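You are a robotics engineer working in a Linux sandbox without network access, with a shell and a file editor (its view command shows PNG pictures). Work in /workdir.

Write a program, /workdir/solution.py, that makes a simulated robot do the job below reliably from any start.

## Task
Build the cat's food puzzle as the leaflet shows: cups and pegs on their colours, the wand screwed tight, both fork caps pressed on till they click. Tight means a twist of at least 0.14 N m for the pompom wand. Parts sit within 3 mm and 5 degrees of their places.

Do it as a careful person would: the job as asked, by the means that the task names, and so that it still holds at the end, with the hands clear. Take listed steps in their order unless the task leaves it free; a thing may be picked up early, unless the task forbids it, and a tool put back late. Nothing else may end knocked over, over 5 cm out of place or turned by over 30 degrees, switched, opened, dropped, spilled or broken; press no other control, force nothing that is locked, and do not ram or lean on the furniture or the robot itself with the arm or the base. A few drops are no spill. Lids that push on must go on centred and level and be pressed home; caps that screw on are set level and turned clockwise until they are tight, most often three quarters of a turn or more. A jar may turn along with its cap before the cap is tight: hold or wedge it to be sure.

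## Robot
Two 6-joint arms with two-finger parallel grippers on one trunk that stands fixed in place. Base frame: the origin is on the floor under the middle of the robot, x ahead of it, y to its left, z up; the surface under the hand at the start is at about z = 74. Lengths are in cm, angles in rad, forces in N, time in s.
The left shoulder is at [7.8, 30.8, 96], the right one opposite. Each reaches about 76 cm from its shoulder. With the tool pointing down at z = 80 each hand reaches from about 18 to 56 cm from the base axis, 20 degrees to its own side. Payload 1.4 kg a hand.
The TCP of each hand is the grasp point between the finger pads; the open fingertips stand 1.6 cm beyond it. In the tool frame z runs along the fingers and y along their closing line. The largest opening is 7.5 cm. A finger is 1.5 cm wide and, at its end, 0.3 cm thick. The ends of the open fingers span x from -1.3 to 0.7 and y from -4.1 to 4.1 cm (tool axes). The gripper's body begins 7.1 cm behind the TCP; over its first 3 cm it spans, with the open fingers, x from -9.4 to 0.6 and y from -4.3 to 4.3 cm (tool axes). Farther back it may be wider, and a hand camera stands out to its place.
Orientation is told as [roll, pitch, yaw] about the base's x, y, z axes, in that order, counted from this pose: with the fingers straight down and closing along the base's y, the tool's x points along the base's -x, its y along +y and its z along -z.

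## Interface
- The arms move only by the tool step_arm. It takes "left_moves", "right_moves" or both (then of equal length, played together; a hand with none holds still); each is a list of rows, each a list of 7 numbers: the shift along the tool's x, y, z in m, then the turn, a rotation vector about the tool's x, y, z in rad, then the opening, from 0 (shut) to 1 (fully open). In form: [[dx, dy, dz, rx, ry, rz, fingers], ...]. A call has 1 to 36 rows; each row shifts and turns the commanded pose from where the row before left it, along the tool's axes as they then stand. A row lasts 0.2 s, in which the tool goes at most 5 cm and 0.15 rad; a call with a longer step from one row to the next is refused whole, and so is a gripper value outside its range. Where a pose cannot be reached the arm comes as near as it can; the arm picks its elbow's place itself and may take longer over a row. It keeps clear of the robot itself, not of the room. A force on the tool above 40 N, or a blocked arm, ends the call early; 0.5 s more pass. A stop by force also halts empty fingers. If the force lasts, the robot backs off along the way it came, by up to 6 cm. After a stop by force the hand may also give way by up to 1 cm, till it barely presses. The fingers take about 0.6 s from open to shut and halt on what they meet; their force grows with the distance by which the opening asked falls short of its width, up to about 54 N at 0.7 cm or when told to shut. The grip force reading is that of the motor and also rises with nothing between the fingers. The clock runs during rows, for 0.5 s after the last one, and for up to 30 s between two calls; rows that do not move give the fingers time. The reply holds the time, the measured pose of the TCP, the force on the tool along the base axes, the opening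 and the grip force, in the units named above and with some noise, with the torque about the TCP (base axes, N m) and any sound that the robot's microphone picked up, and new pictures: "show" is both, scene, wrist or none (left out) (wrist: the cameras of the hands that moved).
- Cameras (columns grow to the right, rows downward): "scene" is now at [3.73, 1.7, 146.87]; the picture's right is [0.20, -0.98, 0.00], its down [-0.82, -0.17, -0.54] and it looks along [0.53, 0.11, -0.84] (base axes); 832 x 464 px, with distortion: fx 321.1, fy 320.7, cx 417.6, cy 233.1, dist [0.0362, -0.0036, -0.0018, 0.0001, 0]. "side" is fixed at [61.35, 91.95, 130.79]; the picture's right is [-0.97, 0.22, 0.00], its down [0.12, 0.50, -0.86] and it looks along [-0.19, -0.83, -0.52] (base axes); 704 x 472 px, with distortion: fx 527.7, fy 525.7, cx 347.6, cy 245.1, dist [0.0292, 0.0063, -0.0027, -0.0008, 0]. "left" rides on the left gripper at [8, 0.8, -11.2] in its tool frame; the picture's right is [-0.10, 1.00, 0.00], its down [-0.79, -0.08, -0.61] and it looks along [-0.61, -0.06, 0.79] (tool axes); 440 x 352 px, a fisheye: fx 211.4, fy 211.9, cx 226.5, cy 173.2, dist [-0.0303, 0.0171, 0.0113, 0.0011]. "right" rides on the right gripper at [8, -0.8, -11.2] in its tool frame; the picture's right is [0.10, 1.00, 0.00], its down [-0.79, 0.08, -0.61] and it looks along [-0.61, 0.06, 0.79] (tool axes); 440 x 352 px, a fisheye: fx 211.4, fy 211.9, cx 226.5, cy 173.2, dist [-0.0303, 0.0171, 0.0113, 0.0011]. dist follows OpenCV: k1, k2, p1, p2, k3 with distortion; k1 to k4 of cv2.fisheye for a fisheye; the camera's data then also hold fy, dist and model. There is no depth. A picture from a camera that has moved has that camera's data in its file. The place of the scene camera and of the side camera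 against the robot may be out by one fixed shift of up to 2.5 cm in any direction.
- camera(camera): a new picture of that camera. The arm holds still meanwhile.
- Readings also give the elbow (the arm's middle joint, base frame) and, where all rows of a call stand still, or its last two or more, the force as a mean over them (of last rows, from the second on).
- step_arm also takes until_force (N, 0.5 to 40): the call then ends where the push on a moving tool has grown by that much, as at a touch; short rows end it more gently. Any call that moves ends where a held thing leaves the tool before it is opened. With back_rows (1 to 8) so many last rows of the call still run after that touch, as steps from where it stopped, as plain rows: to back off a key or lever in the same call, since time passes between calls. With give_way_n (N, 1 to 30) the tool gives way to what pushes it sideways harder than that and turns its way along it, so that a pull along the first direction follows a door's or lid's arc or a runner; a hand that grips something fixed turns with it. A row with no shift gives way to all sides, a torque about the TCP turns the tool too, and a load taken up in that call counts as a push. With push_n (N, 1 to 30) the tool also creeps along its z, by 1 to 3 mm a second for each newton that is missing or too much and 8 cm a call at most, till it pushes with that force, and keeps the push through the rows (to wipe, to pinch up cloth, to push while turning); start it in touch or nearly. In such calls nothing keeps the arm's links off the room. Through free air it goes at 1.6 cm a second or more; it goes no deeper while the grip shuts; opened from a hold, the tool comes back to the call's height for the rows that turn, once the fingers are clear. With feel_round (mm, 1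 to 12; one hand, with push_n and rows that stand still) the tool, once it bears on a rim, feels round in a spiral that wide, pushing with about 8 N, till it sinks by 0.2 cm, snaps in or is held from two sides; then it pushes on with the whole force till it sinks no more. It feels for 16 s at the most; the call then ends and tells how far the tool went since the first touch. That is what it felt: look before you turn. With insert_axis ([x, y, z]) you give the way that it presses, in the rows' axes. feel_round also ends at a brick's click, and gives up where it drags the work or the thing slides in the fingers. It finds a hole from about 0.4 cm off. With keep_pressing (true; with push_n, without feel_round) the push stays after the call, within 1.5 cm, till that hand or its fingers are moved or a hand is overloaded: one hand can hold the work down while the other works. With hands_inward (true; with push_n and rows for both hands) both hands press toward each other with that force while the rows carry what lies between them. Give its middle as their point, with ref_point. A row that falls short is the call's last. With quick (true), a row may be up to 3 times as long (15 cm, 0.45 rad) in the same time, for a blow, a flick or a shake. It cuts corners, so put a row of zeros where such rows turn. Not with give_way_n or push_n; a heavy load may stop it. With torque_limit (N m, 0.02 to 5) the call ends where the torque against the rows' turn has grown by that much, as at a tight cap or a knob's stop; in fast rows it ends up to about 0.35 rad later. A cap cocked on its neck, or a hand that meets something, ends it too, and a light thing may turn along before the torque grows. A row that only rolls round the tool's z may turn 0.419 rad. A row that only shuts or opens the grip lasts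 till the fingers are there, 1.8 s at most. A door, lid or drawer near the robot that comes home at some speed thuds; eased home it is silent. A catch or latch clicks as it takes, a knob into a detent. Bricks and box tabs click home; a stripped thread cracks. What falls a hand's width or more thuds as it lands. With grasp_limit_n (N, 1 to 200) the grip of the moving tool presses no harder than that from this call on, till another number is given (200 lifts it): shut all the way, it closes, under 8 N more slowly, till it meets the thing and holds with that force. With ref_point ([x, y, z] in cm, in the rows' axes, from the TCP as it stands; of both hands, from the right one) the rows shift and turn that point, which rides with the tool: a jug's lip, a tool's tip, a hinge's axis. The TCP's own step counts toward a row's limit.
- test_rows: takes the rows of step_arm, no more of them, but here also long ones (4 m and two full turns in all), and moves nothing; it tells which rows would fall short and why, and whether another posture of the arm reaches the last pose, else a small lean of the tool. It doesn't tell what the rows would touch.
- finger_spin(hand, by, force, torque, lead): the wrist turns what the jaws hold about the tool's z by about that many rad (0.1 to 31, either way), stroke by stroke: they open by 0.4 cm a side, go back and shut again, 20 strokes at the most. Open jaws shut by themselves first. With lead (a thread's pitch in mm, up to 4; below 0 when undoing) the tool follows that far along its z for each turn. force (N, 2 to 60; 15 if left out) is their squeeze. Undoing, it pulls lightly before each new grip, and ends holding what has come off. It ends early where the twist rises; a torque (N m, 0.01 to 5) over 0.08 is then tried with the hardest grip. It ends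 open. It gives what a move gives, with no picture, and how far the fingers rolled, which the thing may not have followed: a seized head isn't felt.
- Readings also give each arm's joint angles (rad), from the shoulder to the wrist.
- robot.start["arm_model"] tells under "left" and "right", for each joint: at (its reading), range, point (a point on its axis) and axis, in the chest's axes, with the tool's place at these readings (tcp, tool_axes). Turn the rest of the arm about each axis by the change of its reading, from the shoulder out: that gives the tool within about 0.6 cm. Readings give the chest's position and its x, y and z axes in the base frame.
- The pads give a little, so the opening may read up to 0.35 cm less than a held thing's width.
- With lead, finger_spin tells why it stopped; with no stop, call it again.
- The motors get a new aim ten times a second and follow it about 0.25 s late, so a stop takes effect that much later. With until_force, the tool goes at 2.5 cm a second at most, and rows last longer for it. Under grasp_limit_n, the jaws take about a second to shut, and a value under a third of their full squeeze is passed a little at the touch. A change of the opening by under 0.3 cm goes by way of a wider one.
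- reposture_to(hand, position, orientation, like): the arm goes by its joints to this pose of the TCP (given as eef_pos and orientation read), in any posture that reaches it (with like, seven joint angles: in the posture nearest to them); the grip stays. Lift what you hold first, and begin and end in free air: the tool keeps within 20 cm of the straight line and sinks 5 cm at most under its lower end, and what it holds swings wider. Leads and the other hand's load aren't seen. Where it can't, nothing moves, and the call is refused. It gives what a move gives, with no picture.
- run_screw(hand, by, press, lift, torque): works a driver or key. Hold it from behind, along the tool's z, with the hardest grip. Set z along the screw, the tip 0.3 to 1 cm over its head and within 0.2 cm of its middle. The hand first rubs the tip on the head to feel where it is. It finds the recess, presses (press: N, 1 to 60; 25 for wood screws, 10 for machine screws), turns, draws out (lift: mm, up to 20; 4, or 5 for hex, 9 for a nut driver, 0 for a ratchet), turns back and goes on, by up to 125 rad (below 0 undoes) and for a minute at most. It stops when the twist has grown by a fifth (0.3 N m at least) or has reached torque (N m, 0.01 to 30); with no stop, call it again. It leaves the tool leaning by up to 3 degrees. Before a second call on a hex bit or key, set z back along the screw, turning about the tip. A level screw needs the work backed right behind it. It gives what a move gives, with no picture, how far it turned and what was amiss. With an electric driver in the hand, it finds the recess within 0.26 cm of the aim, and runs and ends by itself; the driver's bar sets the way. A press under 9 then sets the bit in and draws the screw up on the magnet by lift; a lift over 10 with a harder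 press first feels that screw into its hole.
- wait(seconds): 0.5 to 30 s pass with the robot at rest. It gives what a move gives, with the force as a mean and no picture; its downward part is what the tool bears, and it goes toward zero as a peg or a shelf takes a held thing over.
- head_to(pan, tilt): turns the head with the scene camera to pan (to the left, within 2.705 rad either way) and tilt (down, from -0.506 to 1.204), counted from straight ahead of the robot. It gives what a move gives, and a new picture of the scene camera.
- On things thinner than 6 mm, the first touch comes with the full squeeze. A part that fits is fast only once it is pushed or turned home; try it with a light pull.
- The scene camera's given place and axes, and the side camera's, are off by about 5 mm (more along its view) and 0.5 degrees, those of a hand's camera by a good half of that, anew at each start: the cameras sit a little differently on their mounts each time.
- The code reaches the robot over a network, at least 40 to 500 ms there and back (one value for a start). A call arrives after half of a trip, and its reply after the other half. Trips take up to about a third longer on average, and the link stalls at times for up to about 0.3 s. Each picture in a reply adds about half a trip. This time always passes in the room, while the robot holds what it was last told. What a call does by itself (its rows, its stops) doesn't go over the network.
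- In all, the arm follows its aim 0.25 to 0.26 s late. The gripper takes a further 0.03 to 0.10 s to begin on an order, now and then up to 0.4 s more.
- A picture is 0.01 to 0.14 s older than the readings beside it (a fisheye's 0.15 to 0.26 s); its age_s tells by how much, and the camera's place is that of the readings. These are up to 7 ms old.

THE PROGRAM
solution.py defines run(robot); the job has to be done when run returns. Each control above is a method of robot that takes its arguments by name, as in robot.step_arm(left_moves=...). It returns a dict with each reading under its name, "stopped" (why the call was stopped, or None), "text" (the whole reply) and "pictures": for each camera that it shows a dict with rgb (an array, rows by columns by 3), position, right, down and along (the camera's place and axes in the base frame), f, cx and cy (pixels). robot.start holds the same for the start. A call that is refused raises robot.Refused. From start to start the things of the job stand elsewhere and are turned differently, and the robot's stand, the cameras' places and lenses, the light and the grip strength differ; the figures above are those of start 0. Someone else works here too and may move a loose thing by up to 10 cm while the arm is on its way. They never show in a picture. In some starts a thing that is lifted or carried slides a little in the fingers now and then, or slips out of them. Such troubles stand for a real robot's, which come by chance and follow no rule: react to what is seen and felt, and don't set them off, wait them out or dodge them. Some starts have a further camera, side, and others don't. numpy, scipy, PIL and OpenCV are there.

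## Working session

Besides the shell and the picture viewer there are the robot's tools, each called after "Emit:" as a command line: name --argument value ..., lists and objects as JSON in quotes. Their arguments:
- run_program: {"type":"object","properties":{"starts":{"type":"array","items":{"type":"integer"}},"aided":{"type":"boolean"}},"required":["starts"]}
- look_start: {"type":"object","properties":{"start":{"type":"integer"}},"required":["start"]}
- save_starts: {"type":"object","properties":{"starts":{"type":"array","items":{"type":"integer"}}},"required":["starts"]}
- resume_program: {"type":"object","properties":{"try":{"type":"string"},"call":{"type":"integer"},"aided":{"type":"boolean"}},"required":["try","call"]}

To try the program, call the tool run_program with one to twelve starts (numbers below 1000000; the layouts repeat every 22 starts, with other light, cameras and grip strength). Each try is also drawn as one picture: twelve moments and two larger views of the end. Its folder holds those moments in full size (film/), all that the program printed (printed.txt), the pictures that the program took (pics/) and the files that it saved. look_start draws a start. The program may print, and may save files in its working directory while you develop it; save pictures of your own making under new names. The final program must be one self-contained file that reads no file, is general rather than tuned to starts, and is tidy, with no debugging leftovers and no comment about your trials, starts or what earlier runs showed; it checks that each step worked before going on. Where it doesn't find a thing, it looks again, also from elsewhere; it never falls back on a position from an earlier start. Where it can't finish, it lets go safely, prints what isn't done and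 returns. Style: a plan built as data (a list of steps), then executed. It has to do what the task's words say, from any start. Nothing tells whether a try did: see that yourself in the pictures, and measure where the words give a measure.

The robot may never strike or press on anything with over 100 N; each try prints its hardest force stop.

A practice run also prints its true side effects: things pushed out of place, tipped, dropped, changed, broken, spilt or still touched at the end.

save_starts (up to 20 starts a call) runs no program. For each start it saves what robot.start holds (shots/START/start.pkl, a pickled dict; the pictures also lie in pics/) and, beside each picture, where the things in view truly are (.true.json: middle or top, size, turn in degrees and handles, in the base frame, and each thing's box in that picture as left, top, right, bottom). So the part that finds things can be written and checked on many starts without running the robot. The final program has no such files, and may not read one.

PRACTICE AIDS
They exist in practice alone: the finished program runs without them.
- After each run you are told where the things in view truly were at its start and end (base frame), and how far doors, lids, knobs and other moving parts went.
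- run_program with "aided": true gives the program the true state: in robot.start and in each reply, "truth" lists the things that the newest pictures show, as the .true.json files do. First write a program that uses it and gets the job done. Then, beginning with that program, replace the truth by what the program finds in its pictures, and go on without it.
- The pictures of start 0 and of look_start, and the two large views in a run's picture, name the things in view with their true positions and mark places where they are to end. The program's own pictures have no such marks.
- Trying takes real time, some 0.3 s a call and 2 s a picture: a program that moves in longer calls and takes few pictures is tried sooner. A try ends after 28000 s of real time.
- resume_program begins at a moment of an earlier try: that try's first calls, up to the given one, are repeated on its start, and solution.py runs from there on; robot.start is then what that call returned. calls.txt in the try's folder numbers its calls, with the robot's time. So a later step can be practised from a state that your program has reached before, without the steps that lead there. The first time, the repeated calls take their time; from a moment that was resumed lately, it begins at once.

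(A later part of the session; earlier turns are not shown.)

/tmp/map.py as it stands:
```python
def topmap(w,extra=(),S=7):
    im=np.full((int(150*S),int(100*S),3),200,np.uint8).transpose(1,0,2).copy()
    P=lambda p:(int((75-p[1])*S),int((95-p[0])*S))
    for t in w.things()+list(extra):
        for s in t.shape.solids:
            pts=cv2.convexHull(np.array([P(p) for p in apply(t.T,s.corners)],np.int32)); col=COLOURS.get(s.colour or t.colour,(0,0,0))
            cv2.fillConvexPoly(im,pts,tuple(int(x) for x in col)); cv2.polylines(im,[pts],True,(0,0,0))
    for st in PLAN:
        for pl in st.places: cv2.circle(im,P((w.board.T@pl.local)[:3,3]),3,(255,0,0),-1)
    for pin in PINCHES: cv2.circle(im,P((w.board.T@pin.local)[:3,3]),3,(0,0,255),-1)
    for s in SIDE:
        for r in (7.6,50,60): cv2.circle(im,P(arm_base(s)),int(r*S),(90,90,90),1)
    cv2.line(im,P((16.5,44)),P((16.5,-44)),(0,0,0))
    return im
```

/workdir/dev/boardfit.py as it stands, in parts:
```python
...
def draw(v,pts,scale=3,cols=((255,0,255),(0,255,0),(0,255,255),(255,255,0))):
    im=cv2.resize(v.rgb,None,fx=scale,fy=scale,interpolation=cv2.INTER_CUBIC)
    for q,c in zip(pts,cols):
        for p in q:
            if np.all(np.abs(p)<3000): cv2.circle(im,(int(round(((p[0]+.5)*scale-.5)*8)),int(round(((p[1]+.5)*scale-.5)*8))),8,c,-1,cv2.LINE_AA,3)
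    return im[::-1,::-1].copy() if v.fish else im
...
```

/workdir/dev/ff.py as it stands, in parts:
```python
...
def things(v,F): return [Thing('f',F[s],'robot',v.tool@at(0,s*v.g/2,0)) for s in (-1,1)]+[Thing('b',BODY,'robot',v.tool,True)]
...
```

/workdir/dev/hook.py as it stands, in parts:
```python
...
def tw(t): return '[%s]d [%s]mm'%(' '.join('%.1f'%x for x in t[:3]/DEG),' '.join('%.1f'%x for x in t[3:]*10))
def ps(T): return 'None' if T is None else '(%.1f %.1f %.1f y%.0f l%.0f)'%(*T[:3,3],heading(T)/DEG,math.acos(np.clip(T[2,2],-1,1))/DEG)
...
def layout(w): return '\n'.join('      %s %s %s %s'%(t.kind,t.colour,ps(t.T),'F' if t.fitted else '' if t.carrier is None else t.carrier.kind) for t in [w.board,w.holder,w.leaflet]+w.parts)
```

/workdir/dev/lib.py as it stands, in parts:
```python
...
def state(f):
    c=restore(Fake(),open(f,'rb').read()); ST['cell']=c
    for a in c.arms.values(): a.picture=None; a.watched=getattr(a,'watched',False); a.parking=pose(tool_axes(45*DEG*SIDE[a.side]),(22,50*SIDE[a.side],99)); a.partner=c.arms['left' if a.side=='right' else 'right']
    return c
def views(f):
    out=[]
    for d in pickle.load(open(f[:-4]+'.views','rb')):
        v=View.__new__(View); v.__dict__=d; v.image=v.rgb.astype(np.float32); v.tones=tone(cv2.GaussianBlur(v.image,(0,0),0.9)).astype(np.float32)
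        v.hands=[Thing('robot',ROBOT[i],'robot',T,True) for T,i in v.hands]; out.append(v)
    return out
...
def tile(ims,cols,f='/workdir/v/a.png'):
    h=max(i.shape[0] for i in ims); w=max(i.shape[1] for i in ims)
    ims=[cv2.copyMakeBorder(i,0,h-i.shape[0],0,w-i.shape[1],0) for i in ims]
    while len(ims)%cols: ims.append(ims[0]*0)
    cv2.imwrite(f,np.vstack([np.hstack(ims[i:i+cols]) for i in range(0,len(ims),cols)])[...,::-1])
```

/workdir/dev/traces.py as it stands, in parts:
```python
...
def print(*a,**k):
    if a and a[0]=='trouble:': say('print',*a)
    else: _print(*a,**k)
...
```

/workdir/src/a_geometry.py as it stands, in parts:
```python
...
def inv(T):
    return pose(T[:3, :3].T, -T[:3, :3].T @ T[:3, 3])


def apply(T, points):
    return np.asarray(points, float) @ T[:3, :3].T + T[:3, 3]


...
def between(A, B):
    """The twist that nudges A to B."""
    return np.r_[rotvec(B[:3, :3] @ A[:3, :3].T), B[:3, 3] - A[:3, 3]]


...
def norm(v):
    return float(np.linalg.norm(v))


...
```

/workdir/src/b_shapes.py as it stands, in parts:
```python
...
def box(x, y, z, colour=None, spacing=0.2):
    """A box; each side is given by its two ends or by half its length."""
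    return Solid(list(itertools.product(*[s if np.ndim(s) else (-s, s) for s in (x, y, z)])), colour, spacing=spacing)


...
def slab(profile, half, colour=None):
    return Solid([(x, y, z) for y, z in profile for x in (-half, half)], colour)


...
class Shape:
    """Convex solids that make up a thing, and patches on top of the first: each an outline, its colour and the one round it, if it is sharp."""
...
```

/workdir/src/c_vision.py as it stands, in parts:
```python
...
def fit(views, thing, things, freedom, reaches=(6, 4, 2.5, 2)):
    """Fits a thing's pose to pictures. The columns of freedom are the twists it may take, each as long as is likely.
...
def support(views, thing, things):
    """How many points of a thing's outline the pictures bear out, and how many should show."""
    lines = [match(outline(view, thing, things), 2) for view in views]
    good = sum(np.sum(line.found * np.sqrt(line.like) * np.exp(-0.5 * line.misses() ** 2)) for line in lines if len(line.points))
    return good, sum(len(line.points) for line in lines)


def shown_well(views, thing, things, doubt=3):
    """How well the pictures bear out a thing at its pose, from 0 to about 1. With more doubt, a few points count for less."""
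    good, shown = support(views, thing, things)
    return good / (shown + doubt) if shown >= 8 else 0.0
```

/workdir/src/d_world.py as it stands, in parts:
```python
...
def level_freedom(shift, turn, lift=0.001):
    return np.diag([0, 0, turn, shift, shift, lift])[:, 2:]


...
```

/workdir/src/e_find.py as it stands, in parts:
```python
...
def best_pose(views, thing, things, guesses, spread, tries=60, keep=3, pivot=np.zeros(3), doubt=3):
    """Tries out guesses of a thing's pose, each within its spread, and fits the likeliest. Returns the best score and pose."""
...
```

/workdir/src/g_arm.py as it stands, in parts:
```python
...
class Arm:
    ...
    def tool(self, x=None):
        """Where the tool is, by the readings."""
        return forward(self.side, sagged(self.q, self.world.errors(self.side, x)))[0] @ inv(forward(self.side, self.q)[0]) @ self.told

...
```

View /workdir/v/a.png

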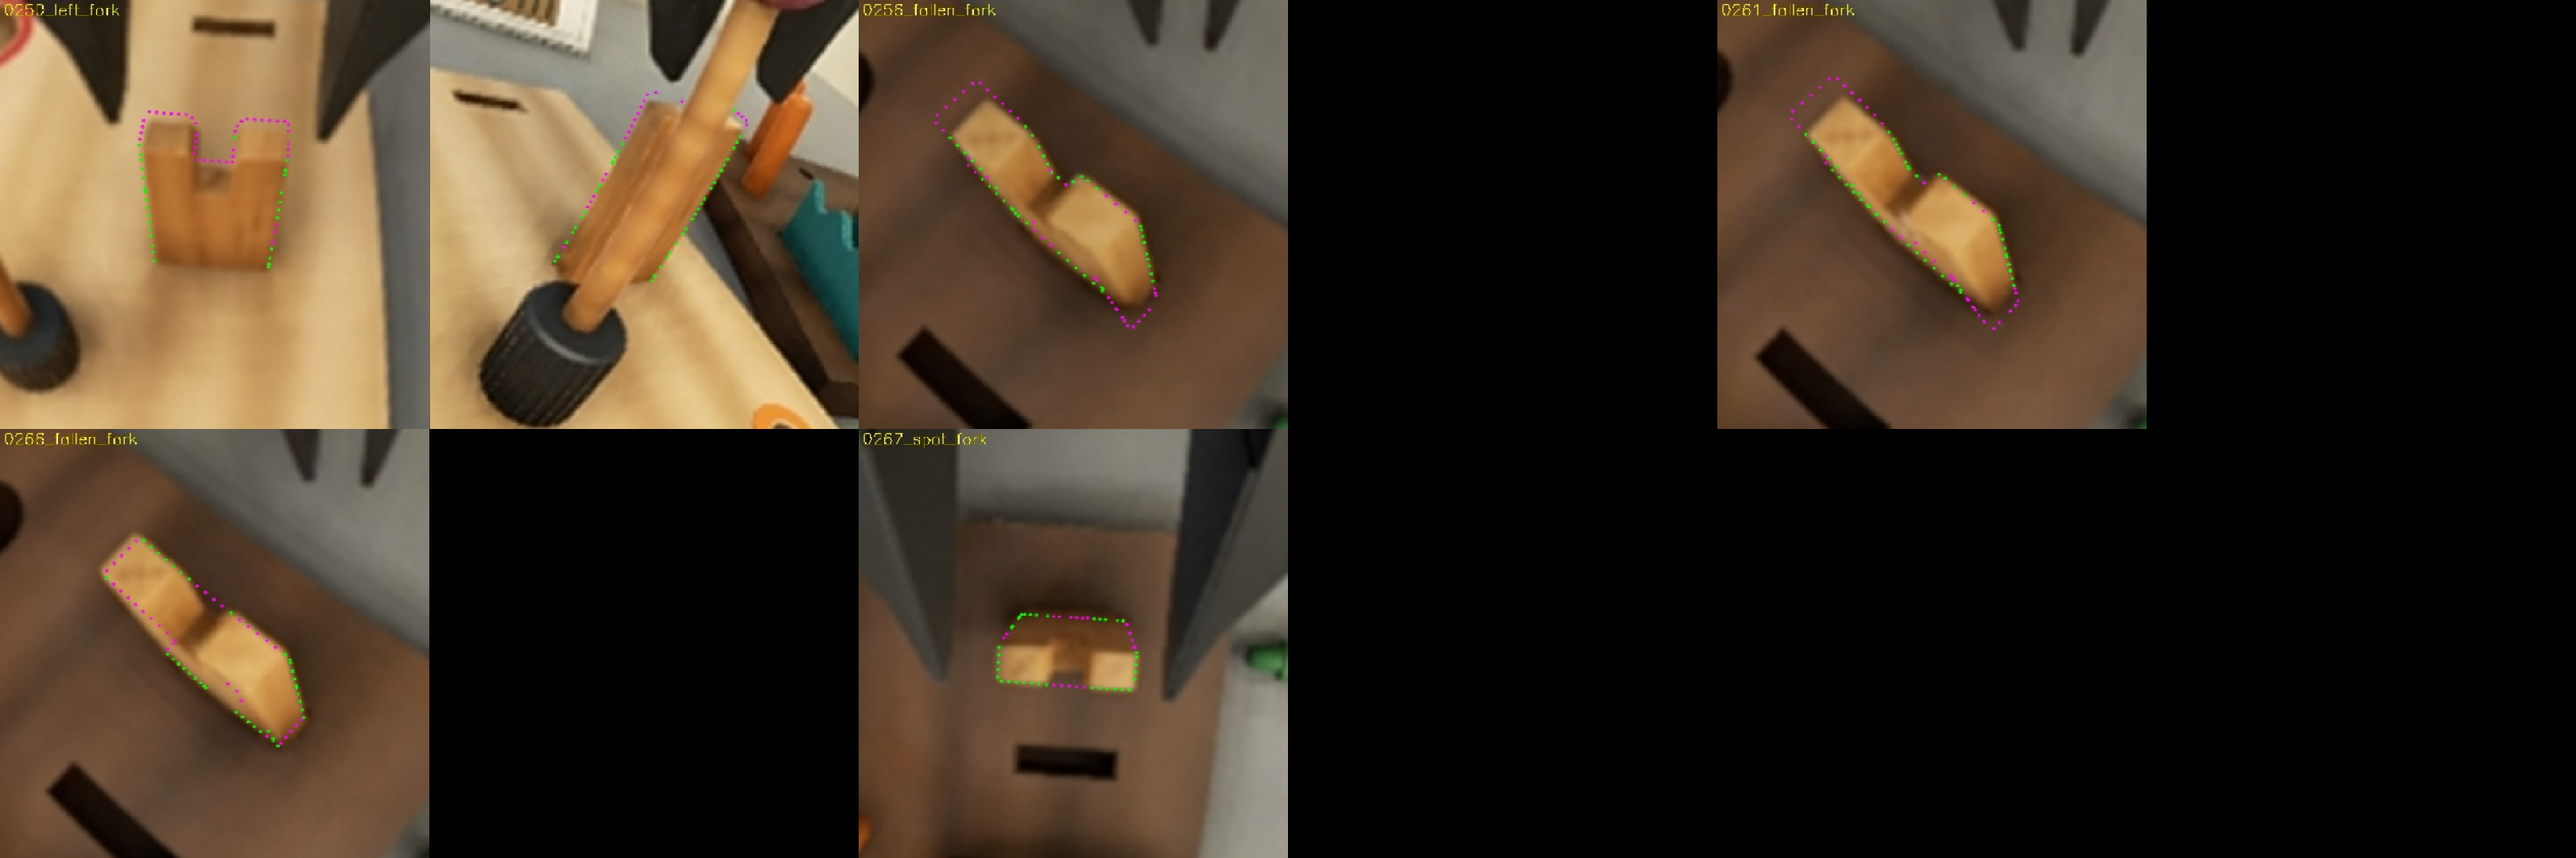

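```bash
cd /workdir && cat src/e_find.py; sed -n '/^def support/,$p' src/c_vision.py; for s in 110 111 112 113 114 115 116 117 118 119 120 121; do grep -a -A40 'pick fork' runs/041_start$s/say.txt | grep -a -E '= spot|= still_there' | head -4 | awk '{printf "%s %s %s %s | ", $4,$5,$6,$NF}'; echo; done
```

```text
# ----------------------------------------------------------------------------- finding things

ROUND = ("wand", "short peg", "tall peg", "cup", "lid")
CELL = 0.3
AREA = np.stack(np.meshgrid(np.arange(17, 86, CELL), np.arange(-64, 76, CELL), indexing="ij"), -1)
LEVELS = TABLE + np.array([0, HOLDER_TOP, BOARD_TOP])


def upright(T):
    return T[2, 2] > 0.95


def standing(kind, x, y, yaw=0.0):
    return at(x, y, TABLE - SHAPES[kind].corners[:, 2].min(), yaw)


def blobs(view, colour, radius, height, things):
    """Points at a height over the table where a patch of this colour and about this radius shows that the things don't explain.

    Each comes with its strength, the strongest first."""
    points = np.dstack([AREA, np.full(AREA.shape[:2], TABLE + height)])
    pixels = view.project(points)
    tones = view.sample(pixels, view.tones, cv2.INTER_LINEAR)
    shown = (view.shows(pixels) & ((points - view.eye) @ view.T[:3, 2] > 0))[::2, ::2]
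    things, hit, due = [*things, *view.hands, TRUNK], np.full(shown.shape, -1), np.zeros(shown.shape + (3,))
    _, hit[shown], due[shown] = cast(view.eye, unit(points[::2, ::2][shown] - view.eye), things, 0.6)
    bare = shown & (hit < 0) & (abs(AREA[::2, ::2] - (50, 8)) < (26, 52)).all(-1)
    if not bare.any():
        return []
    light, wanted = np.median((tones[::2, ::2] - tone(due))[bare], 0), tone(np.array(COLOURS[colour])) - tone(due)
    blind = ~shown | (np.linalg.norm(wanted, axis=-1) < 0.15) | np.array([t.vague or t.kind == "leaflet" for t in things] + [False])[hit]
    blind = cv2.dilate(np.uint8(blind), np.ones((3, 3)))
    due, wanted, blind = (cv2.resize(a, tones.shape[1::-1], interpolation=cv2.INTER_NEAREST) for a in (tone(due), wanted, blind))
    seen = tones - light - due
    along = np.sum(seen * unit(wanted), -1)
    like = np.clip(along / (np.linalg.norm(wanted, axis=-1) + 1e-6), 0, 1) * np.clip(along / (np.linalg.norm(seen, axis=-1) + 0.02), 0, 1) ** 6
    like = np.float32(like * (blind == 0))
    stands_out = cv2.GaussianBlur(like, (0, 0), 0.6 * radius / CELL) - cv2.GaussianBlur(like, (0, 0), 1.3 * radius / CELL)
    peaks = (stands_out == cv2.dilate(stands_out, np.ones((9, 9)))) & (stands_out > 0.02)
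    return sorted(zip(stands_out[peaks], points[peaks]), key=lambda entry: -entry[0])


def mark_of(part):
    """What a part is spotted by: a colour, the radius of its patch, and the patch's middle on the part."""
    if part.kind == "wand":
        return "pink", 1.4, part.shape.solids[-1].middle
    return part.colour, min(2.6, 0.7 * part.shape.radius), part.shape.middle


def sightings(view, part, things, near=None, within=np.inf):
    """Points on the table, the board or the holder where a part may be, with their strengths. Those near a given point come first."""
    things, found = [t for t in things if t is not part], []
    for strength, point in blobs(view, *mark_of(part)[:2], 1.2, things)[:25]:
        ray = unit(point - view.eye)
        ground = view.eye + ray * cast(view.eye, ray[None], [t for t in things if t.kind in World.SLOTS])[0][0]
        point = view.on_level(view.project(point), ground[2] + 1.2)
        off = 0.0 if near is None else norm((point - near)[:2])
        if off < within and np.hypot(point[0] - 6, abs(point[1]) - 30) < 84:
            found.append((strength / (1 + off / 25), point))
    return sorted(found, key=lambda entry: -entry[0])


def pivoted(spread, lever):
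    """Twists of a pose that turn it about the point which lies by lever behind its origin."""
    return np.r_[spread[:3], spread[3:] + np.cross(spread[:3].T, lever).T]


def best_pose(views, thing, things, guesses, spread, tries=60, keep=3, pivot=np.zeros(3), doubt=3):
    """Tries out guesses of a thing's pose, each within its spread, and fits the likeliest. Returns the best score and pose."""
    probe, rough, fitted = Thing(thing.kind, thing.shape, thing.colour), [], [(0.0, None)]
    things = [t for t in things if t is not thing]
    for guess in guesses:
        probe.T, about = guess, apply(guess, pivot)
        weights, score = seek([outline(view, probe, things) for view in views], about, spread, tries, 3)
        twist = spread @ weights
        rough.append((score, shifted(turned(guess, twist[:3], about), twist[3:])))
    for _, probe.T in sorted(rough, key=lambda entry: -entry[0])[:keep]:
        fit(views, probe, things, pivoted(spread, -probe.T[:3, :3] @ pivot), (3, 2))
        fitted.append((shown_well(views, probe, things, doubt), probe.T))
    return max(fitted, key=lambda entry: entry[0])


def find_standing(view, part, things, near=None, within=14.0):
    """Looks for a part that stands on the table. Returns the best score and pose."""
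    found, height = [(0.0, None)], apply(standing(part.kind, 0, 0), mark_of(part)[2])[2]
    seen = sightings(view, part, things, near, np.inf if near is None else within)
    for point in [point for strength, point in seen if strength > 0.04 and point[2] < TABLE + 1.5][:12 if part.kind in ROUND else 6]:
        place = view.on_level(view.project(point), height)[:2]
        guesses = [standing(part.kind, *place, k * math.pi / 8) for k in range(1 if part.kind in ROUND else 8)]
        found.append(best_pose([view], part, things, guesses, level_freedom(0.22 * part.shape.radius, 0.15), keep=4))
        if found[-1][0] > 0.65:
            break
    return max(found, key=lambda entry: entry[0])


def tumbles(kind):
    """Ways in which a part may have come to lie."""
    if kind in ROUND:
        leans = [ry(a * DEG) for a in range(0, 181, 30)]
    else:
        ups = [up for up in itertools.product((-1, 0, 1), repeat=3) if up[:2] > (0, 0)]
        leans = [np.eye(3), DOWN] + [rot(aligning(np.array(up), UP)) for up in ups]
    return [rz(yaw * DEG) @ R for R in leans for yaw in range(0, 360 if abs(R[2, 2]) < 0.99 else 1 if kind in ROUND else 180, 30)]


def come_to_rest(part, T, things):
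    """A measured pose, made level and set on the ground if it nearly is so, or if nothing is there to prop the part up."""
    if part.kind == "drum":
        T = max((T @ pose(rx(k * 60 * DEG)) for k in range(6)), key=lambda spun: spun[2, 2])
    points = apply(T, np.concatenate([solid.points for solid in part.shape.solids]))
    alone = all(t is part or t.shape.distance(apply(inv(t.T), points)).min() > 0.7 for t in things)
    axis = T[:3, abs(T[2, :3]).argmax()] * np.sign(T[2, abs(T[2, :3]).argmax()])
    if angle(axis, UP) < (28 if alone and (part.kind != "lid" or T[2, 2] > 0.8) else 7) * DEG:
        T = turned(T, aligning(axis, UP), apply(T, part.shape.middle))
    above = apply(T, part.shape.corners)[:, 2].min() - LEVELS[:1 if alone else 3]
    return raised(T, -above[abs(above).argmin()]) if alone or abs(above).min() < 0.4 or above[0] < 0 else T


def ground_under(point, things):
    """The level of the table, or of the board or the holder, under a point."""
    return TABLE + 50 - cast(np.r_[point[:2], TABLE + 50], -UP[None], [t for t in things if t.kind in World.SLOTS])[0][0]


def find_fallen(views, points, part, things):
    """Looks for a part in any pose, in two pictures that show it at these points. Returns the best score and pose.

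    Poses in which it lies flat on the ground are likelier than others, and those deep in the board or the holder can't be."""
    def on_ground(T, floating):
        depth = ground_under(apply(T, part.shape.middle), things) - apply(T, part.shape.corners)[:, 2].min()
        return raised(T, max(0.0, depth) if floating else depth)

    across = [np.eye(3) - np.outer(ray, ray) for ray in (unit(point - view.eye) for view, point in zip(views, points))]
    middle = np.linalg.solve(sum(across) + 0.02 * np.eye(3), sum(A @ view.eye for A, view in zip(across, views)) + 0.02 * points[0])
    mark, size, found = mark_of(part)[2], 0.15 + 0.1 * part.shape.radius, [(0.0, None)]
    things = [t for t in things if t is not part and norm(t.middle - middle) < t.shape.radius + 14]
    loose = [on_ground(pose(R, middle - R @ mark), True) for R in tumbles(part.kind)]
    shifts = np.r_[[(0, 0)], circle(2.5, 6) if part.kind == "fork" else np.zeros((0, 2))]
    flat = [on_ground(pose(R, np.r_[points[0][:2] + shift, 0] - R @ mark), False) for R in tumbles(part.kind) for shift in shifts
            if abs(R[2]).max() > 0.99]
    for guesses, spread, bonus in ((flat, level_freedom(1.5 * size, 0.15, 0.12), 0.05), (loose, np.diag([0.14] * 3 + [size] * 3), 0.0)):
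        score, T = best_pose(views, part, things, guesses, spread, 150, 12, mark, 15)
        if T is not None:
            flips = [T @ turned(np.eye(4), math.pi * axis, part.shape.middle) for axis in np.r_[np.zeros((1, 3)), np.eye(3)[:2]]]
            score, T = max((score, T), best_pose(views, part, things, flips, spread / 2, 600, 3, mark, 15), key=lambda entry: entry[0])
            middle = apply(T, part.shape.middle)
            found.append((score + bonus - 0.3 * np.clip(ground_under(middle, things) - middle[2], 0, 1), T))
    score, T = max(found, key=lambda entry: entry[0])
    return score, None if T is None else come_to_rest(part, T, things)


HOLLOW = 0.15
MOUTHS = {"cap": np.array([(x, y, 0) for x in np.linspace(-0.5, 0.5, 9) for y in np.linspace(-1.6, 1.6, 9)]),
          "cup": np.array([(*p, 3.0) for r in (0.4, 0.9, 1.3, 1.6, 1.8) for p in circle(r, 16)])}


def hollowness(view, part, T, things):
    """How unevenly a picture is shaded where a part at this pose has its mouth; not a number if that side doesn't show."""
    local = MOUTHS[part.kind]
    points = apply(T, local)
    pixels, sight = view.project(points), points - view.eye
    hindrances = [t for t in things if t is not part] + view.hands
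    shown = view.shows(pixels) & (cast(view.eye, unit(sight), hindrances, 0.25)[0] > np.linalg.norm(sight, axis=1) - 0.3)
    if shown.mean() < 0.8 or unit(sight.mean(0)) @ unit(apply(T, part.shape.middle) - points.mean(0)) < 0.38:
        return np.nan
    shade, slope = view.sample(pixels[shown], view.tones, cv2.INTER_LINEAR)[:, 2], np.c_[local[shown, :2], np.ones(shown.sum())]
    return 1.3 * np.std(shade - slope @ np.linalg.lstsq(slope, shade, rcond=None)[0])


def find_mouth(views, part, T, things):
    """Turns the pose of a hollow part over so that its mouth is on the side where a picture shows it, or else on one that none shows."""
    overturns = [turned(np.eye(4), np.array([0, a * DEG, 0]), part.shape.middle) for a in range(0, 360, 90 if part.kind == "cap" else 180)]
    marks = np.full(len(overturns), np.nan)
    for view in views:
        score, seen = best_pose([view], part, things, [T], np.diag([0.03] * 3 + [0.2] * 3), 300)
        if score > 0.4:
            marks = np.fmax(marks, [hollowness(view, part, seen @ M, things) for M in overturns])
        if np.any(marks > HOLLOW):
            break
    poses = T @ np.array(overturns)
    return poses[np.where(np.isnan(marks), HOLLOW - 0.01 + 0.01 * poses[:, 2, 2], marks).argmax()]


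def find_base(view, base, parts):
    """Looks for the board or the holder, with the larger parts that stand on it. Returns the best score and pose."""
    solids = base.shape.solids + [Solid(apply(p.local, p.shape.solids[0].corners), p.colour) for p in parts
                                  if p.carrier is base and p.kind in ("fence", "fork", "drum", "cup")]
    probe, found, view = Thing(base.kind, Shape(solids, base.shape.patches), base.colour), [(0.0, None)], copy.copy(view)
    places, view.hands = [point[:2] for _, point in blobs(view, base.colour, 9, 2, []) if abs(point[1]) < 60], []
    for place in places[:6]:
        guesses = [at(*place, TABLE, yaw) for yaw in np.arange(0, 2 * math.pi, 12 * DEG)]
        spread = np.c_[level_freedom(2, 0.07)[:, :3], np.r_[0, 0, 0, 1.5 * unit(guesses[0][:3, 3] - view.eye)]]
        score, T = best_pose([view], probe, [], guesses, spread, 150)
        if T is not None:
            guesses = [at(T[0, 3], T[1, 3], TABLE, heading(T) + k * math.pi / 2) for k in range(4)]
            found += [(score, T), best_pose([view], probe, [], guesses, spread * [1, 2, 2, 1], 2000)]
        if max(score for score, _ in found) > 0.65:
            break
    score, T = max(found, key=lambda entry: entry[0])
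    return score, None if T is None else at(T[0, 3], T[1, 3], TABLE, heading(T))


def find_leaflet(view, leaflet, things):
    guesses = [at(x, y, TABLE) for x in range(58, 86, 6) for y in range(-24, 41, 8)]
    return best_pose([view], leaflet, things, guesses, level_freedom(3, 0.1), 150)


def support(views, thing, things):
    """How many points of a thing's outline the pictures bear out, and how many should show."""
    lines = [match(outline(view, thing, things), 2) for view in views]
    good = sum(np.sum(line.found * np.sqrt(line.like) * np.exp(-0.5 * line.misses() ** 2)) for line in lines if len(line.points))
    return good, sum(len(line.points) for line in lines)


def shown_well(views, thing, things, doubt=3):
    """How well the pictures bear out a thing at its pose, from 0 to about 1. With more doubt, a few points count for less."""
    good, shown = support(views, thing, things)
    return good / (shown + doubt) if shown >= 8 else 0.0


spot 0.51 moved 0.0]mm | still_there True 0.66 -0.8]mm | spot 0.39 moved -0.0]mm | still_there True 0.88 -0.6]mm | 
spot 0.59 moved 0.0]mm | still_there True 0.88 -0.9]mm | spot 0.81 moved -1.9]mm | still_there True 0.70 -2.5]mm | 
spot 0.75 moved -0.0]mm | still_there True 0.58 -0.9]mm | spot 0.72 moved -0.0]mm | still_there True 0.74 -0.6]mm | 
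spot 0.70 moved -0.0]mm | still_there True 0.90 -3.2]mm | spot 0.89 moved -2.3]mm | still_there True 0.74 -2.5]mm | 
spot 0.69 moved 0.0]mm | still_there True 0.61 -2.4]mm | spot 0.83 moved -0.0]mm | 
spot 0.72 moved 0.0]mm | still_there True 0.66 -1.7]mm | spot 0.68 moved 0.0]mm | still_there True 0.82 -2.3]mm | 
spot 0.59 moved -0.0]mm | still_there True 0.74 -2.3]mm | spot 0.73 moved -0.0]mm | still_there True 0.83 -1.5]mm | 
spot 0.73 moved 0.0]mm | still_there True 0.80 -2.6]mm | spot 0.72 moved -0.0]mm | still_there True 0.89 -2.0]mm | 
spot 0.78 moved 0.0]mm | still_there True 0.66 -2.5]mm | spot 0.66 moved -0.0]mm | still_there True 0.60 -2.1]mm | 
spot 0.41 moved 0.0]mm | still_there True 0.80 -2.6]mm | spot 0.56 moved 0.6]mm | still_there True 0.64 -2.3]mm | 
spot 0.69 moved -0.0]mm | spot 0.83 moved -1.7]mm | spot 0.80 moved 0.0]mm | still_there True 0.87 -1.0]mm | 
spot 0.67 moved 0.0]mm | still_there True 0.66 -2.7]mm | spot 0.73 moved -0.0]mm | still_there True 0.86 -2.7]mm | 
```

```bash
cd /workdir && cat > /tmp/f.py <<'E'
exec(open('/workdir/dev/lib.py').read())
ims=[]
for n in (225,251):
    f='/workdir/runs/041_start119/lk/%04d.pkl'%n
    c=state(f); w=c.world; v=views(f)[0]
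    p=min((p for p in w.parts if p.kind=='fork' and not p.fitted),key=lambda p:norm(p.middle-v.tool[:3,3]))
    print(ps(p.T),support([v],p,w.things()),shown_well([v],p,w.things()))
    ims.append(draw(v,[p,w.holder],p.middle,100,3,w.things()))
    for sp in (level_freedom(.05,.005),level_freedom(.15,.02,.15),np.diag([.02,.02,.02,.15,.15,.15])):
        s,T=best_pose([v],p,w.things(),[p.T],sp,400,pivot=p.shape.middle); print(s,T is not None and tw(between(p.T,T)))
tile(ims,2)
E
python3 /tmp/f.py
```

```text
(40.1 -26.8 74.4 y-101 l0) (np.float64(21.470368391684744), 64) 0.32045325957738424
0.4106504400318263 [0.0 0.0 0.1]d [0.4 1.5 0.0]mm
0.32589764504100616 [0.0 0.0 -0.6]d [0.4 1.1 1.0]mm
0.2784624007765316 [-1.0 -0.2 -0.8]d [0.6 1.0 -0.0]mm
(39.1 -31.7 74.4 y-101 l0) (np.float64(14.297546468958968), 83) 0.1662505403367322
0.14560004378954763 [0.0 0.0 -0.0]d [0.3 1.6 0.0]mm
0.32681733312590555 [0.0 0.0 0.1]d [0.1 0.8 -1.3]mm
0.3221873667356627 [-0.1 -0.2 -0.2]d [0.5 1.2 -1.6]mm
```

View /workdir/v/a.png

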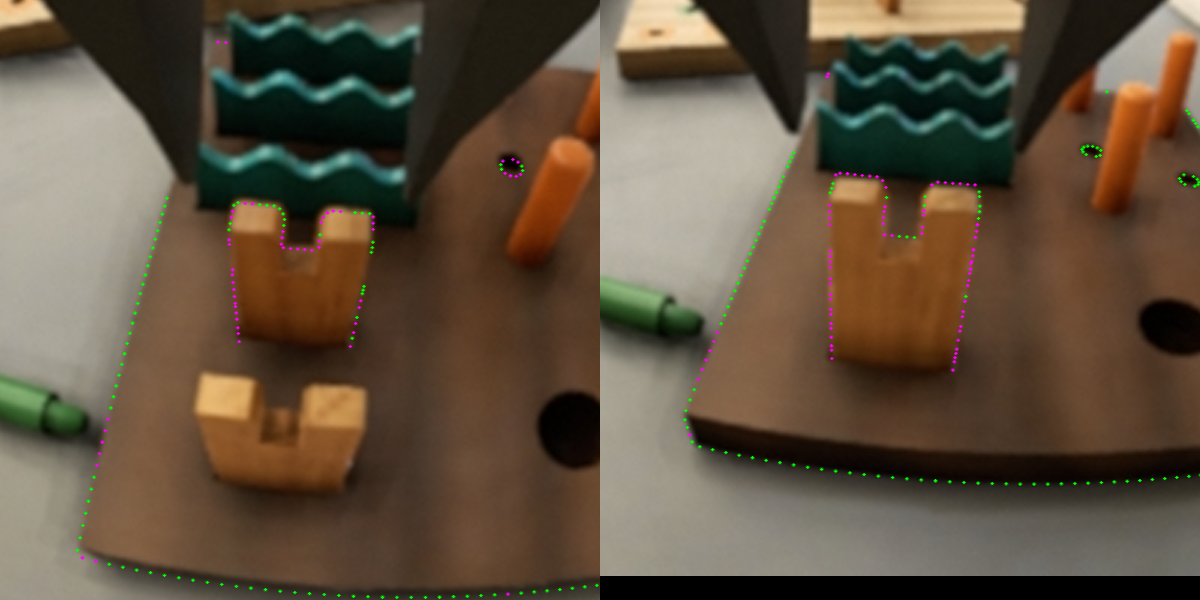

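```bash
cd /workdir && cat > /tmp/f2.py <<'E'
exec(open('/workdir/dev/lib.py').read())
data=[]
for o in sorted(glob.glob('/workdir/runs/041_start1*/o/*_left_fork.jpg')+glob.glob('/workdir/runs/041_start1*/o/*_spot_fork.jpg')):
    f=o.split('/o/')[0]+'/lk/'+os.path.basename(o)[:4]+'.pkl'
    if '119' in f and int(f[-8:-4])>255: continue
    c=state(f); w=c.world; vs=views(f)
    p=min((p for p in w.parts if p.kind=='fork' and p.T is not None),key=lambda p:norm(p.middle-vs[0].tool[:3,3]))
    if p.carrier is not None: data.append((vs,p,w.things()))
print(len(data))
def fork(hx,hy,top,notch,a,b,ch):
    return Shape([box(hx,hy,(0,notch))]+[slab([(s*hy,5),(s*hy,top-ch),(s*(hy-ch),top),(s*a,top),(s*b,top-.4),(s*b,5)],hx) for s in(-1,1)])
def score(x,show=False):
    sh=fork(*x); out=[]
    for vs,p,th in data:
        p.shape=sh; T=p.T; fit(vs,p,th,level_freedom(.05,.005),(3,2)); out.append(shown_well(vs,p,th)); p.T=T
    if show: print(np.round(sorted(out),2))
    return np.mean(out)
x=np.array([.5,1.8,7.4,5.55,.67,.48,.01]); best=score(x,True); print(best)
for step in(.06,.03):
    for i in range(7):
        for d in(-step,step):
            while True:
                y=x.copy(); y[i]+=d
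                if y[i]<=0: break
                s=score(y)
                if s>best+.001: x,best=y,s
                else: break
    print(x,best,flush=True)
score(x,True)
E
timeout 500 python3 /tmp/f2.py > /tmp/f2.txt 2>&1 &
W=170 ./lf 041_start119 68 222 'look' | awk 'NR<14 || (NR>30 && NR<48)'; W=170 ./lf 041_start119 200 222 'look'
```

```text
 68 bear [-0.1 0.1 0.1]d [1.1 -1.8 2.5]mm lag [-0.88 -2.88 -4.49] F [-0.2 1.2 10.5] Tq [-0.14 0.12 0.01] w 2.59 41.5 
 70 = sits_home True [0.1 0.2 -0.8]d [-0.3 0.0 3.8]mm
 74 mv lag [-0.45 -1.26 -1.12] F [-0.9 -0.5 1.2] Tq [-0.16 0.1 0.04] w 2.59 41.6 
 79 mv lag [-2.13 -1.32 0.3 ] F [-0.8 -0.8 0.1] Tq [0.05 -0.13 -0.03] w 2.56 41.4 
 80 mv lag [0.48 -1.08 0.12] F [-1.1 -0.9 0.9] Tq [-0.05 0.03 0.03] w 2.56 40.9 
 85 mv lag [-1.59 -1.33 0.41] F [1.2 0.5 2.0] Tq [-0.07 0.05 0.03] w 2.59 40.6 
 86 mv lag [0.23 -1.61 -0.37] F [-0.4 -1.7 -0.5] Tq [0.14 -0.05 0.01] w 2.59 40.5 
 90 mv lag [-1.9 -1.49 -0.08] F [0.9 1.6 -0.3] Tq [0.03 -0.07 -0.03] w 2.6 41.5 
 91 ~ step_arm stopped in row 4 (right hand): the torque grew by the amount asked; the commanded pose is now the measured one
 91 mv lag [-0. -0.01 0.02] F [-0.6 -0.5 0.5] Tq [-0.11 0.25 -0.02] w 2.6 41.2 STOP
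 91 tighten idle 0.03
 92 mv lag [-0.06 -0.19 -0.16] F [0.3 0.5 0.0] Tq [0.04 -0.01 0.04] w 2.6 41.6 
 93 mv lag [-0.03 -0.05 0.04] F [0.2 1.1 0.5] Tq [0.02 0.01 0.03] w 2.6 41.7 
 128 tighten idle 0.04
 129 mv lag [1.42 -0.79 0.06] F [1.4 0.5 1.2] Tq [-0.05 -0.03 0.02] w 0.04 0.4 
 130 mv lag [1.46 -0.97 0.04] F [1.0 0.1 -0.4] Tq [-0.03 -0.02 0.0] w 0.03 0.1 
 131 mv lag [1.33 -0.65 -0.48] F [-0.1 -1.4 -0.6] Tq [0.01 0.0 0.01] w 0.03 0.1 
 132 mv lag [1.49 -1.36 0.44] F [1.5 -0.3 1.6] Tq [-0.03 -0.02 0.02] w 0.03 0.0 
 133 mv lag [1.61 -1.26 -0.15] F [-0.5 -1.3 0.0] Tq [0.0 -0.01 0.01] w 0.03 0.1 
 133 = tighten False
 138 mv lag [3.29 -0.42 0.69] F [3.1 2.6 1.9] Tq [-0.2 0.35 0.01] w 2.62 41.5 
 139 ~ step_arm stopped in row 17 (right hand): the held thing left the tool; the commanded pose is now the measured one
 139 mv lag [-0.02 0.03 0.01] F [1.3 1.0 0.7] Tq [0.05 0.0 0.0] w 0.02 33.2 STOP
 139 tighten idle 0.04
 140 mv lag [1.3 0.24 0.45] F [-0.1 -0.2 0.2] Tq [0.03 0.02 0.02] w 0.02 33.1 
 141 mv lag [1.52 0.55 0.08] F [0.0 0.2 0.9] Tq [0.06 0.0 0.0] w 0.02 33.9 
 142 mv lag [2.05 0.15 0.08] F [1.5 1.8 0.5] Tq [0.04 0.04 0.04] w 0.02 33.1 
 143 mv lag [1.54 -0.34 0.6 ] F [0.9 1.0 -0.8] Tq [-0.01 0.01 0.02] w 0.02 33.6 
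 144 mv lag [1.66 -0.62 1.02] F [0.1 -0.9 -0.9] Tq [0.0 -0.02 0.0] w 0.02 33.4 
 144 = tighten False
 204 mv lag [0.62 1.52 0.63] F [0.1 2.1 1.0] Tq [-0.03 0.03 -0.01] w 2.61 41.5 
 205 ~ step_arm stopped in row 18 (right hand): the held thing left the tool; the commanded pose is now the measured one
 205 mv lag [0.01 -0. 0.01] F [-0.7 -0.3 -0.6] Tq [-0.01 -0.02 0.0] w 0.0 28.8 STOP
 205 tighten idle 0.04
 206 mv lag [0.65 -0.22 -0.23] F [1.2 0.6 0.6] Tq [0.03 0.02 0.04] w 0.0 29.4 
 207 mv lag [0.75 -0.56 0.15] F [-0.2 0.5 0.2] Tq [0.0 -0.03 0.04] w 0.0 29.1 
 208 mv lag [0.63 -0.25 -0.07] F [0.0 -1.6 -0.4] Tq [0.05 0.0 0.02] w 0.0 29.6 
 209 mv lag [0.79 -0.64 0.01] F [0.5 -0.3 0.6] Tq [0.04 0.03 0.0] w 0.0 29.2 
 210 mv lag [1.37 -1.1 -0.12] F [0.2 -0.2 1.3] Tq [-0.03 0.0 -0.02] w 0.0 28.5 
 210 = tighten False
 216 mv lag [0.97 2.12 0.13] F [-2.4 -1.5 0.4] Tq [0.01 -0.02 -0.03] w 2.6 42.0 
 217 mv lag [0.53 -0.17 -0.9 ] F [0.8 -2.0 1.5] Tq [0.07 0.01 0.66] w 2.6 41.4 
 217 tighten idle 0.04
 218 mv lag [0.65 -0.33 -0.85] F [0.7 -0.9 2.0] Tq [0.12 -0.02 0.77] w 2.6 41.7 
 219 mv lag [1.15 -0.53 -0.88] F [0.6 -0.8 2.1] Tq [-0.05 0.04 0.79] w 2.6 41.8 
 219 = tighten True
 219 let_go 
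 222 = still_there True 0.72 off [-0.3 -0.2 0.4]d [-0.8 0.3 1.9]mm
 222 carry_out ======== forks
 222 = next_carry fork fork at (40.1 -26.8 74.4 y-101 l0) right g14 t10 w3.6 -> board(-2.6 5.0 1.2 y0 l0) 
 222 pick fork
```

```bash
cd /workdir && cat > /tmp/s.py <<'E'
exec(open('/workdir/dev/lib.py').read()); exec(open('/tmp/map.py').read())
c=state('/workdir/runs/041_start121/st/0394.pkl'); w=c.world; print(layout(w))
p=[p for p in w.parts if p.kind=='short peg' and not p.fitted][0]
print(p.T, apply(inv(w.holder.T),apply(p.T,[(0,0,0),(0,0,4.5)])))
tile([topmap(w,S=7)],1)
E
python3 /tmp/s.py; cp /tmp/map.py dev/map.py;  W=260 ./sk 041_start121 330 400
```

```text
      board wood (54.6 -1.5 74.0 y-80 l0) 
      holder dark (56.4 -33.1 74.0 y-89 l0) 
      leaflet paper (74.0 -3.0 74.0 y-3 l0) 
      wand fork (55.1 -3.0 76.4 y-50 l0) F
      fork fork (57.2 12.8 75.2 y-80 l0) F
      fork fork (59.1 2.0 75.2 y100 l0) F
      fence teal (51.2 -23.7 74.4 y-89 l0) holder
      fence teal (51.3 -27.7 74.4 y-89 l0) holder
      fence teal (51.3 -31.7 74.4 y-89 l0) holder
      tall peg orange (64.1 -9.1 75.2 y-80 l0) F
      tall peg orange (63.3 -4.8 75.2 y-50 l0) F
      tall peg orange (64.9 -13.4 75.2 y-70 l0) F
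      drum purple (58.1 7.4 81.2 y-80 l56) F
      cup red (55.8 25.3 74.0 y-4 l0) 
      cup yellow (39.5 29.6 74.0 y-4 l0) 
      cup blue (37.4 -1.8 74.0 y-3 l0) 
      lid white (38.5 7.2 74.0 y-5 l0) 
      lid white (53.7 33.4 74.0 y-5 l0) 
      lid white (39.7 49.1 74.0 y-1 l0) 
      cap black (57.2 12.8 81.8 y100 l0) F
      cap black (59.1 2.0 81.8 y-80 l0) F
      short peg green (59.4 -7.7 75.2 y10 l0) F
      short peg green (66.2 -20.1 74.8 y-47 l90) 
[[  0.    -0.73  -0.69  66.2 ]
 [ -0.    -0.69   0.73 -20.14]
 [ -1.    -0.    -0.    74.78]
 [  0.     0.     0.     1.  ]] [[-12.73  10.1    0.78]
 [-16.06   7.08   0.78]]
 333 tall peg r g7 t44 w1.6>board 9.2 8.0 ; 364 tall peg r g7 t44 w1.6>board 13.6 8.0 ; 394 = next_carry none; 394 Trouble: no way to get at a part for the pegs; 398 = next_carry none; 398 Trouble: no way to get at a part for the pegs; 399 fence r g7 t44 w0.6>board 6.6 -4.8 ;Traceback (most recent call last):
  File "/tmp/s.py", line 5, in <module>
    tile([topmap(w,S=7)],1)
          ~~~~~~^^^^^^^
  File "<string>", line 10, in topmap
AttributeError: 'numpy.ndarray' object has no attribute 'local'
```

View /workdir/v/a.png

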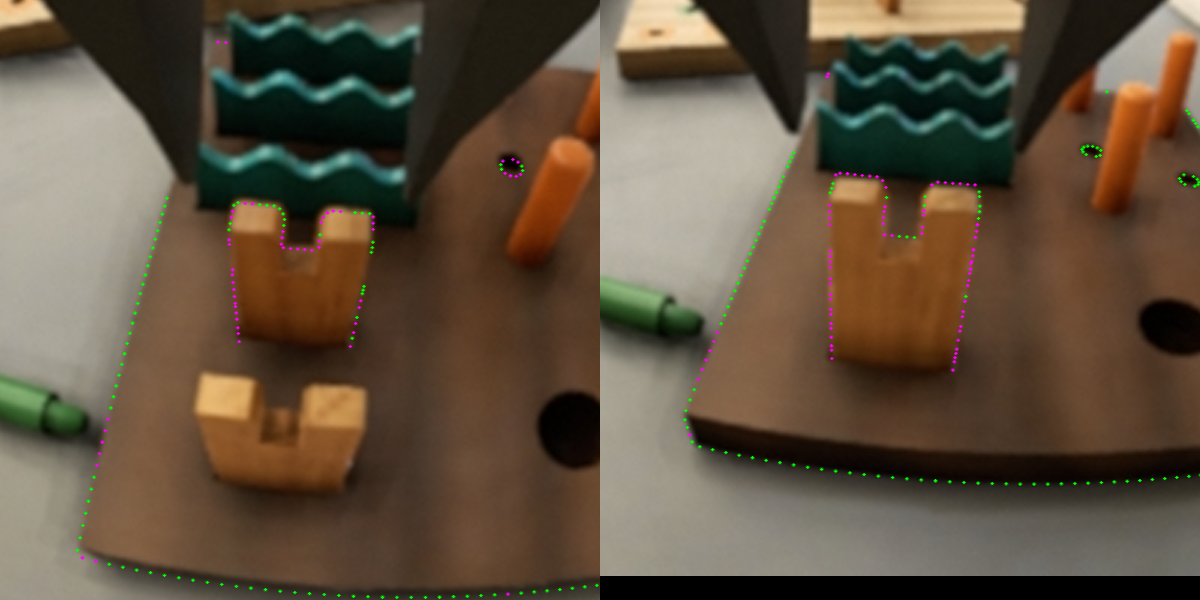

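```bash
cd /workdir && sed -i 's/pin.local/pin/' dev/map.py /tmp/map.py && python3 /tmp/s.py >/dev/null; for d in runs/03[78]_start* runs/041_start*; do echo -n "$(basename $d) $(sed -n '/screw_on/,/======== forks/p' $d/say.txt | grep -a -c 'left the tool'):$(sed -n '/screw_on/,/======== forks/p' $d/say.txt | grep -a -B1 'tighten True' | head -1 | sed 's/.*Tq \[[^ ]* [^ ]* \([^]]*\)\].*/\1/')  "; done; echo; grep -a -l crack runs/0[34]*/say.txt; W=170 ./lf 041_start119 93 128 'look'; cat /tmp/f2.txt
```

```text
037_start66 0:0.31  037_start69 0:0.31  037_start70 0:0.48  037_start77 0:0.32  037_start79 0:0.53  037_start81 0:0.4  037_start82 0:0.48  037_start83 0:0.38  037_start84 0:0.35  037_start85 0:0.41  037_start86 0:0.3  037_start87 1:0.33  038_start100 0:0.4  038_start102 0:0.36  038_start104 0:0.56  038_start105 0:0.46  038_start89 0:0.58  038_start90 0:0.41  038_start93 0:0.51  038_start94 0:0.46  038_start95 0:0.45  038_start96 0:0.49  038_start97 0:0.57  038_start98 0:0.34  041_start110 0:0.49  041_start111 0:0.41  041_start112 0:0.45  041_start113 0:0.28  041_start114 0:0.57  041_start115 0:0.37  041_start116 1:0.6  041_start117 0:0.33  041_start118 0:0.56  041_start119 8:0.79  041_start120 0:0.29  041_start121 0:0.27  
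 93 mv lag [-0.03 -0.05 0.04] F [0.2 1.1 0.5] Tq [0.02 0.01 0.03] w 2.6 41.7 
 94 mv lag [0.25 -0.29 -0.05] F [0.8 1.8 1.9] Tq [0.01 -0.02 0.05] w 2.6 41.8 
 95 mv lag [0.8 -0.69 -0.13] F [1.2 1.3 0.2] Tq [0.03 -0.05 0.03] w 2.6 41.3 
 96 mv lag [0.9 -0.77 -0.23] F [-0.1 0.8 -1.5] Tq [0.04 -0.08 0.03] w 2.6 41.3 
 96 = tighten False
 101 mv lag [-1.31 -0.1 0.33] F [-2.1 -1.4 0.2] Tq [0.05 -0.11 0.0] w 2.6 40.7 
 102 mv lag [0.76 -1.39 0.65] F [-0.1 -0.1 0.8] Tq [-0.17 0.08 0.07] w 2.6 40.9 
 106 mv lag [-1.65 -1.27 -0.81] F [0.9 0.6 1.3] Tq [0.02 -0.07 0.02] w 2.57 40.9 
 107 mv lag [-0.55 -0.5 0.59] F [-1.5 -1.3 -0.4] Tq [0.02 -0.02 0.06] w 2.57 40.8 
 111 mv lag [-1.27 0.16 0.94] F [0.6 0.7 -0.2] Tq [0.0 -0.06 0.01] w 2.59 41.6 
 112 mv lag [-0.45 -0.39 1.37] F [-0.5 0.2 -0.6] Tq [-0.02 0.02 0.03] w 2.59 42.3 
 117 mv lag [-2.1 0.15 -1.5 ] F [3.2 2.3 1.5] Tq [-0.16 0.19 0.02] w 2.6 41.6 
 118 mv lag [-0.58 -0.34 0.28] F [2.0 3.0 -0.2] Tq [-0.37 0.17 0.0] w 2.58 40.9 
 122 mv lag [-2.08 0.11 -1.62] F [1.2 0.5 0.5] Tq [0.19 -0.38 -0.01] w 2.58 41.9 
 123 mv lag [0.75 -0.43 1.04] F [0.9 2.5 -0.3] Tq [-0.51 0.29 0.1] w 2.58 42.1 
 127 mv lag [-0.41 -0.12 -1.32] F [3.7 3.3 2.4] Tq [-0.33 0.45 0.08] w 2.61 42.0 
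 128 ~ step_arm stopped in row 24 (right hand): the held thing left the tool; the commanded pose is now the measured one
 128 mv lag [-0. 0.01 -0.02] F [0.2 0.6 -0.5] Tq [-0.02 0.01 -0.02] w 0.03 0.1 STOP
 128 tighten idle 0.04
```

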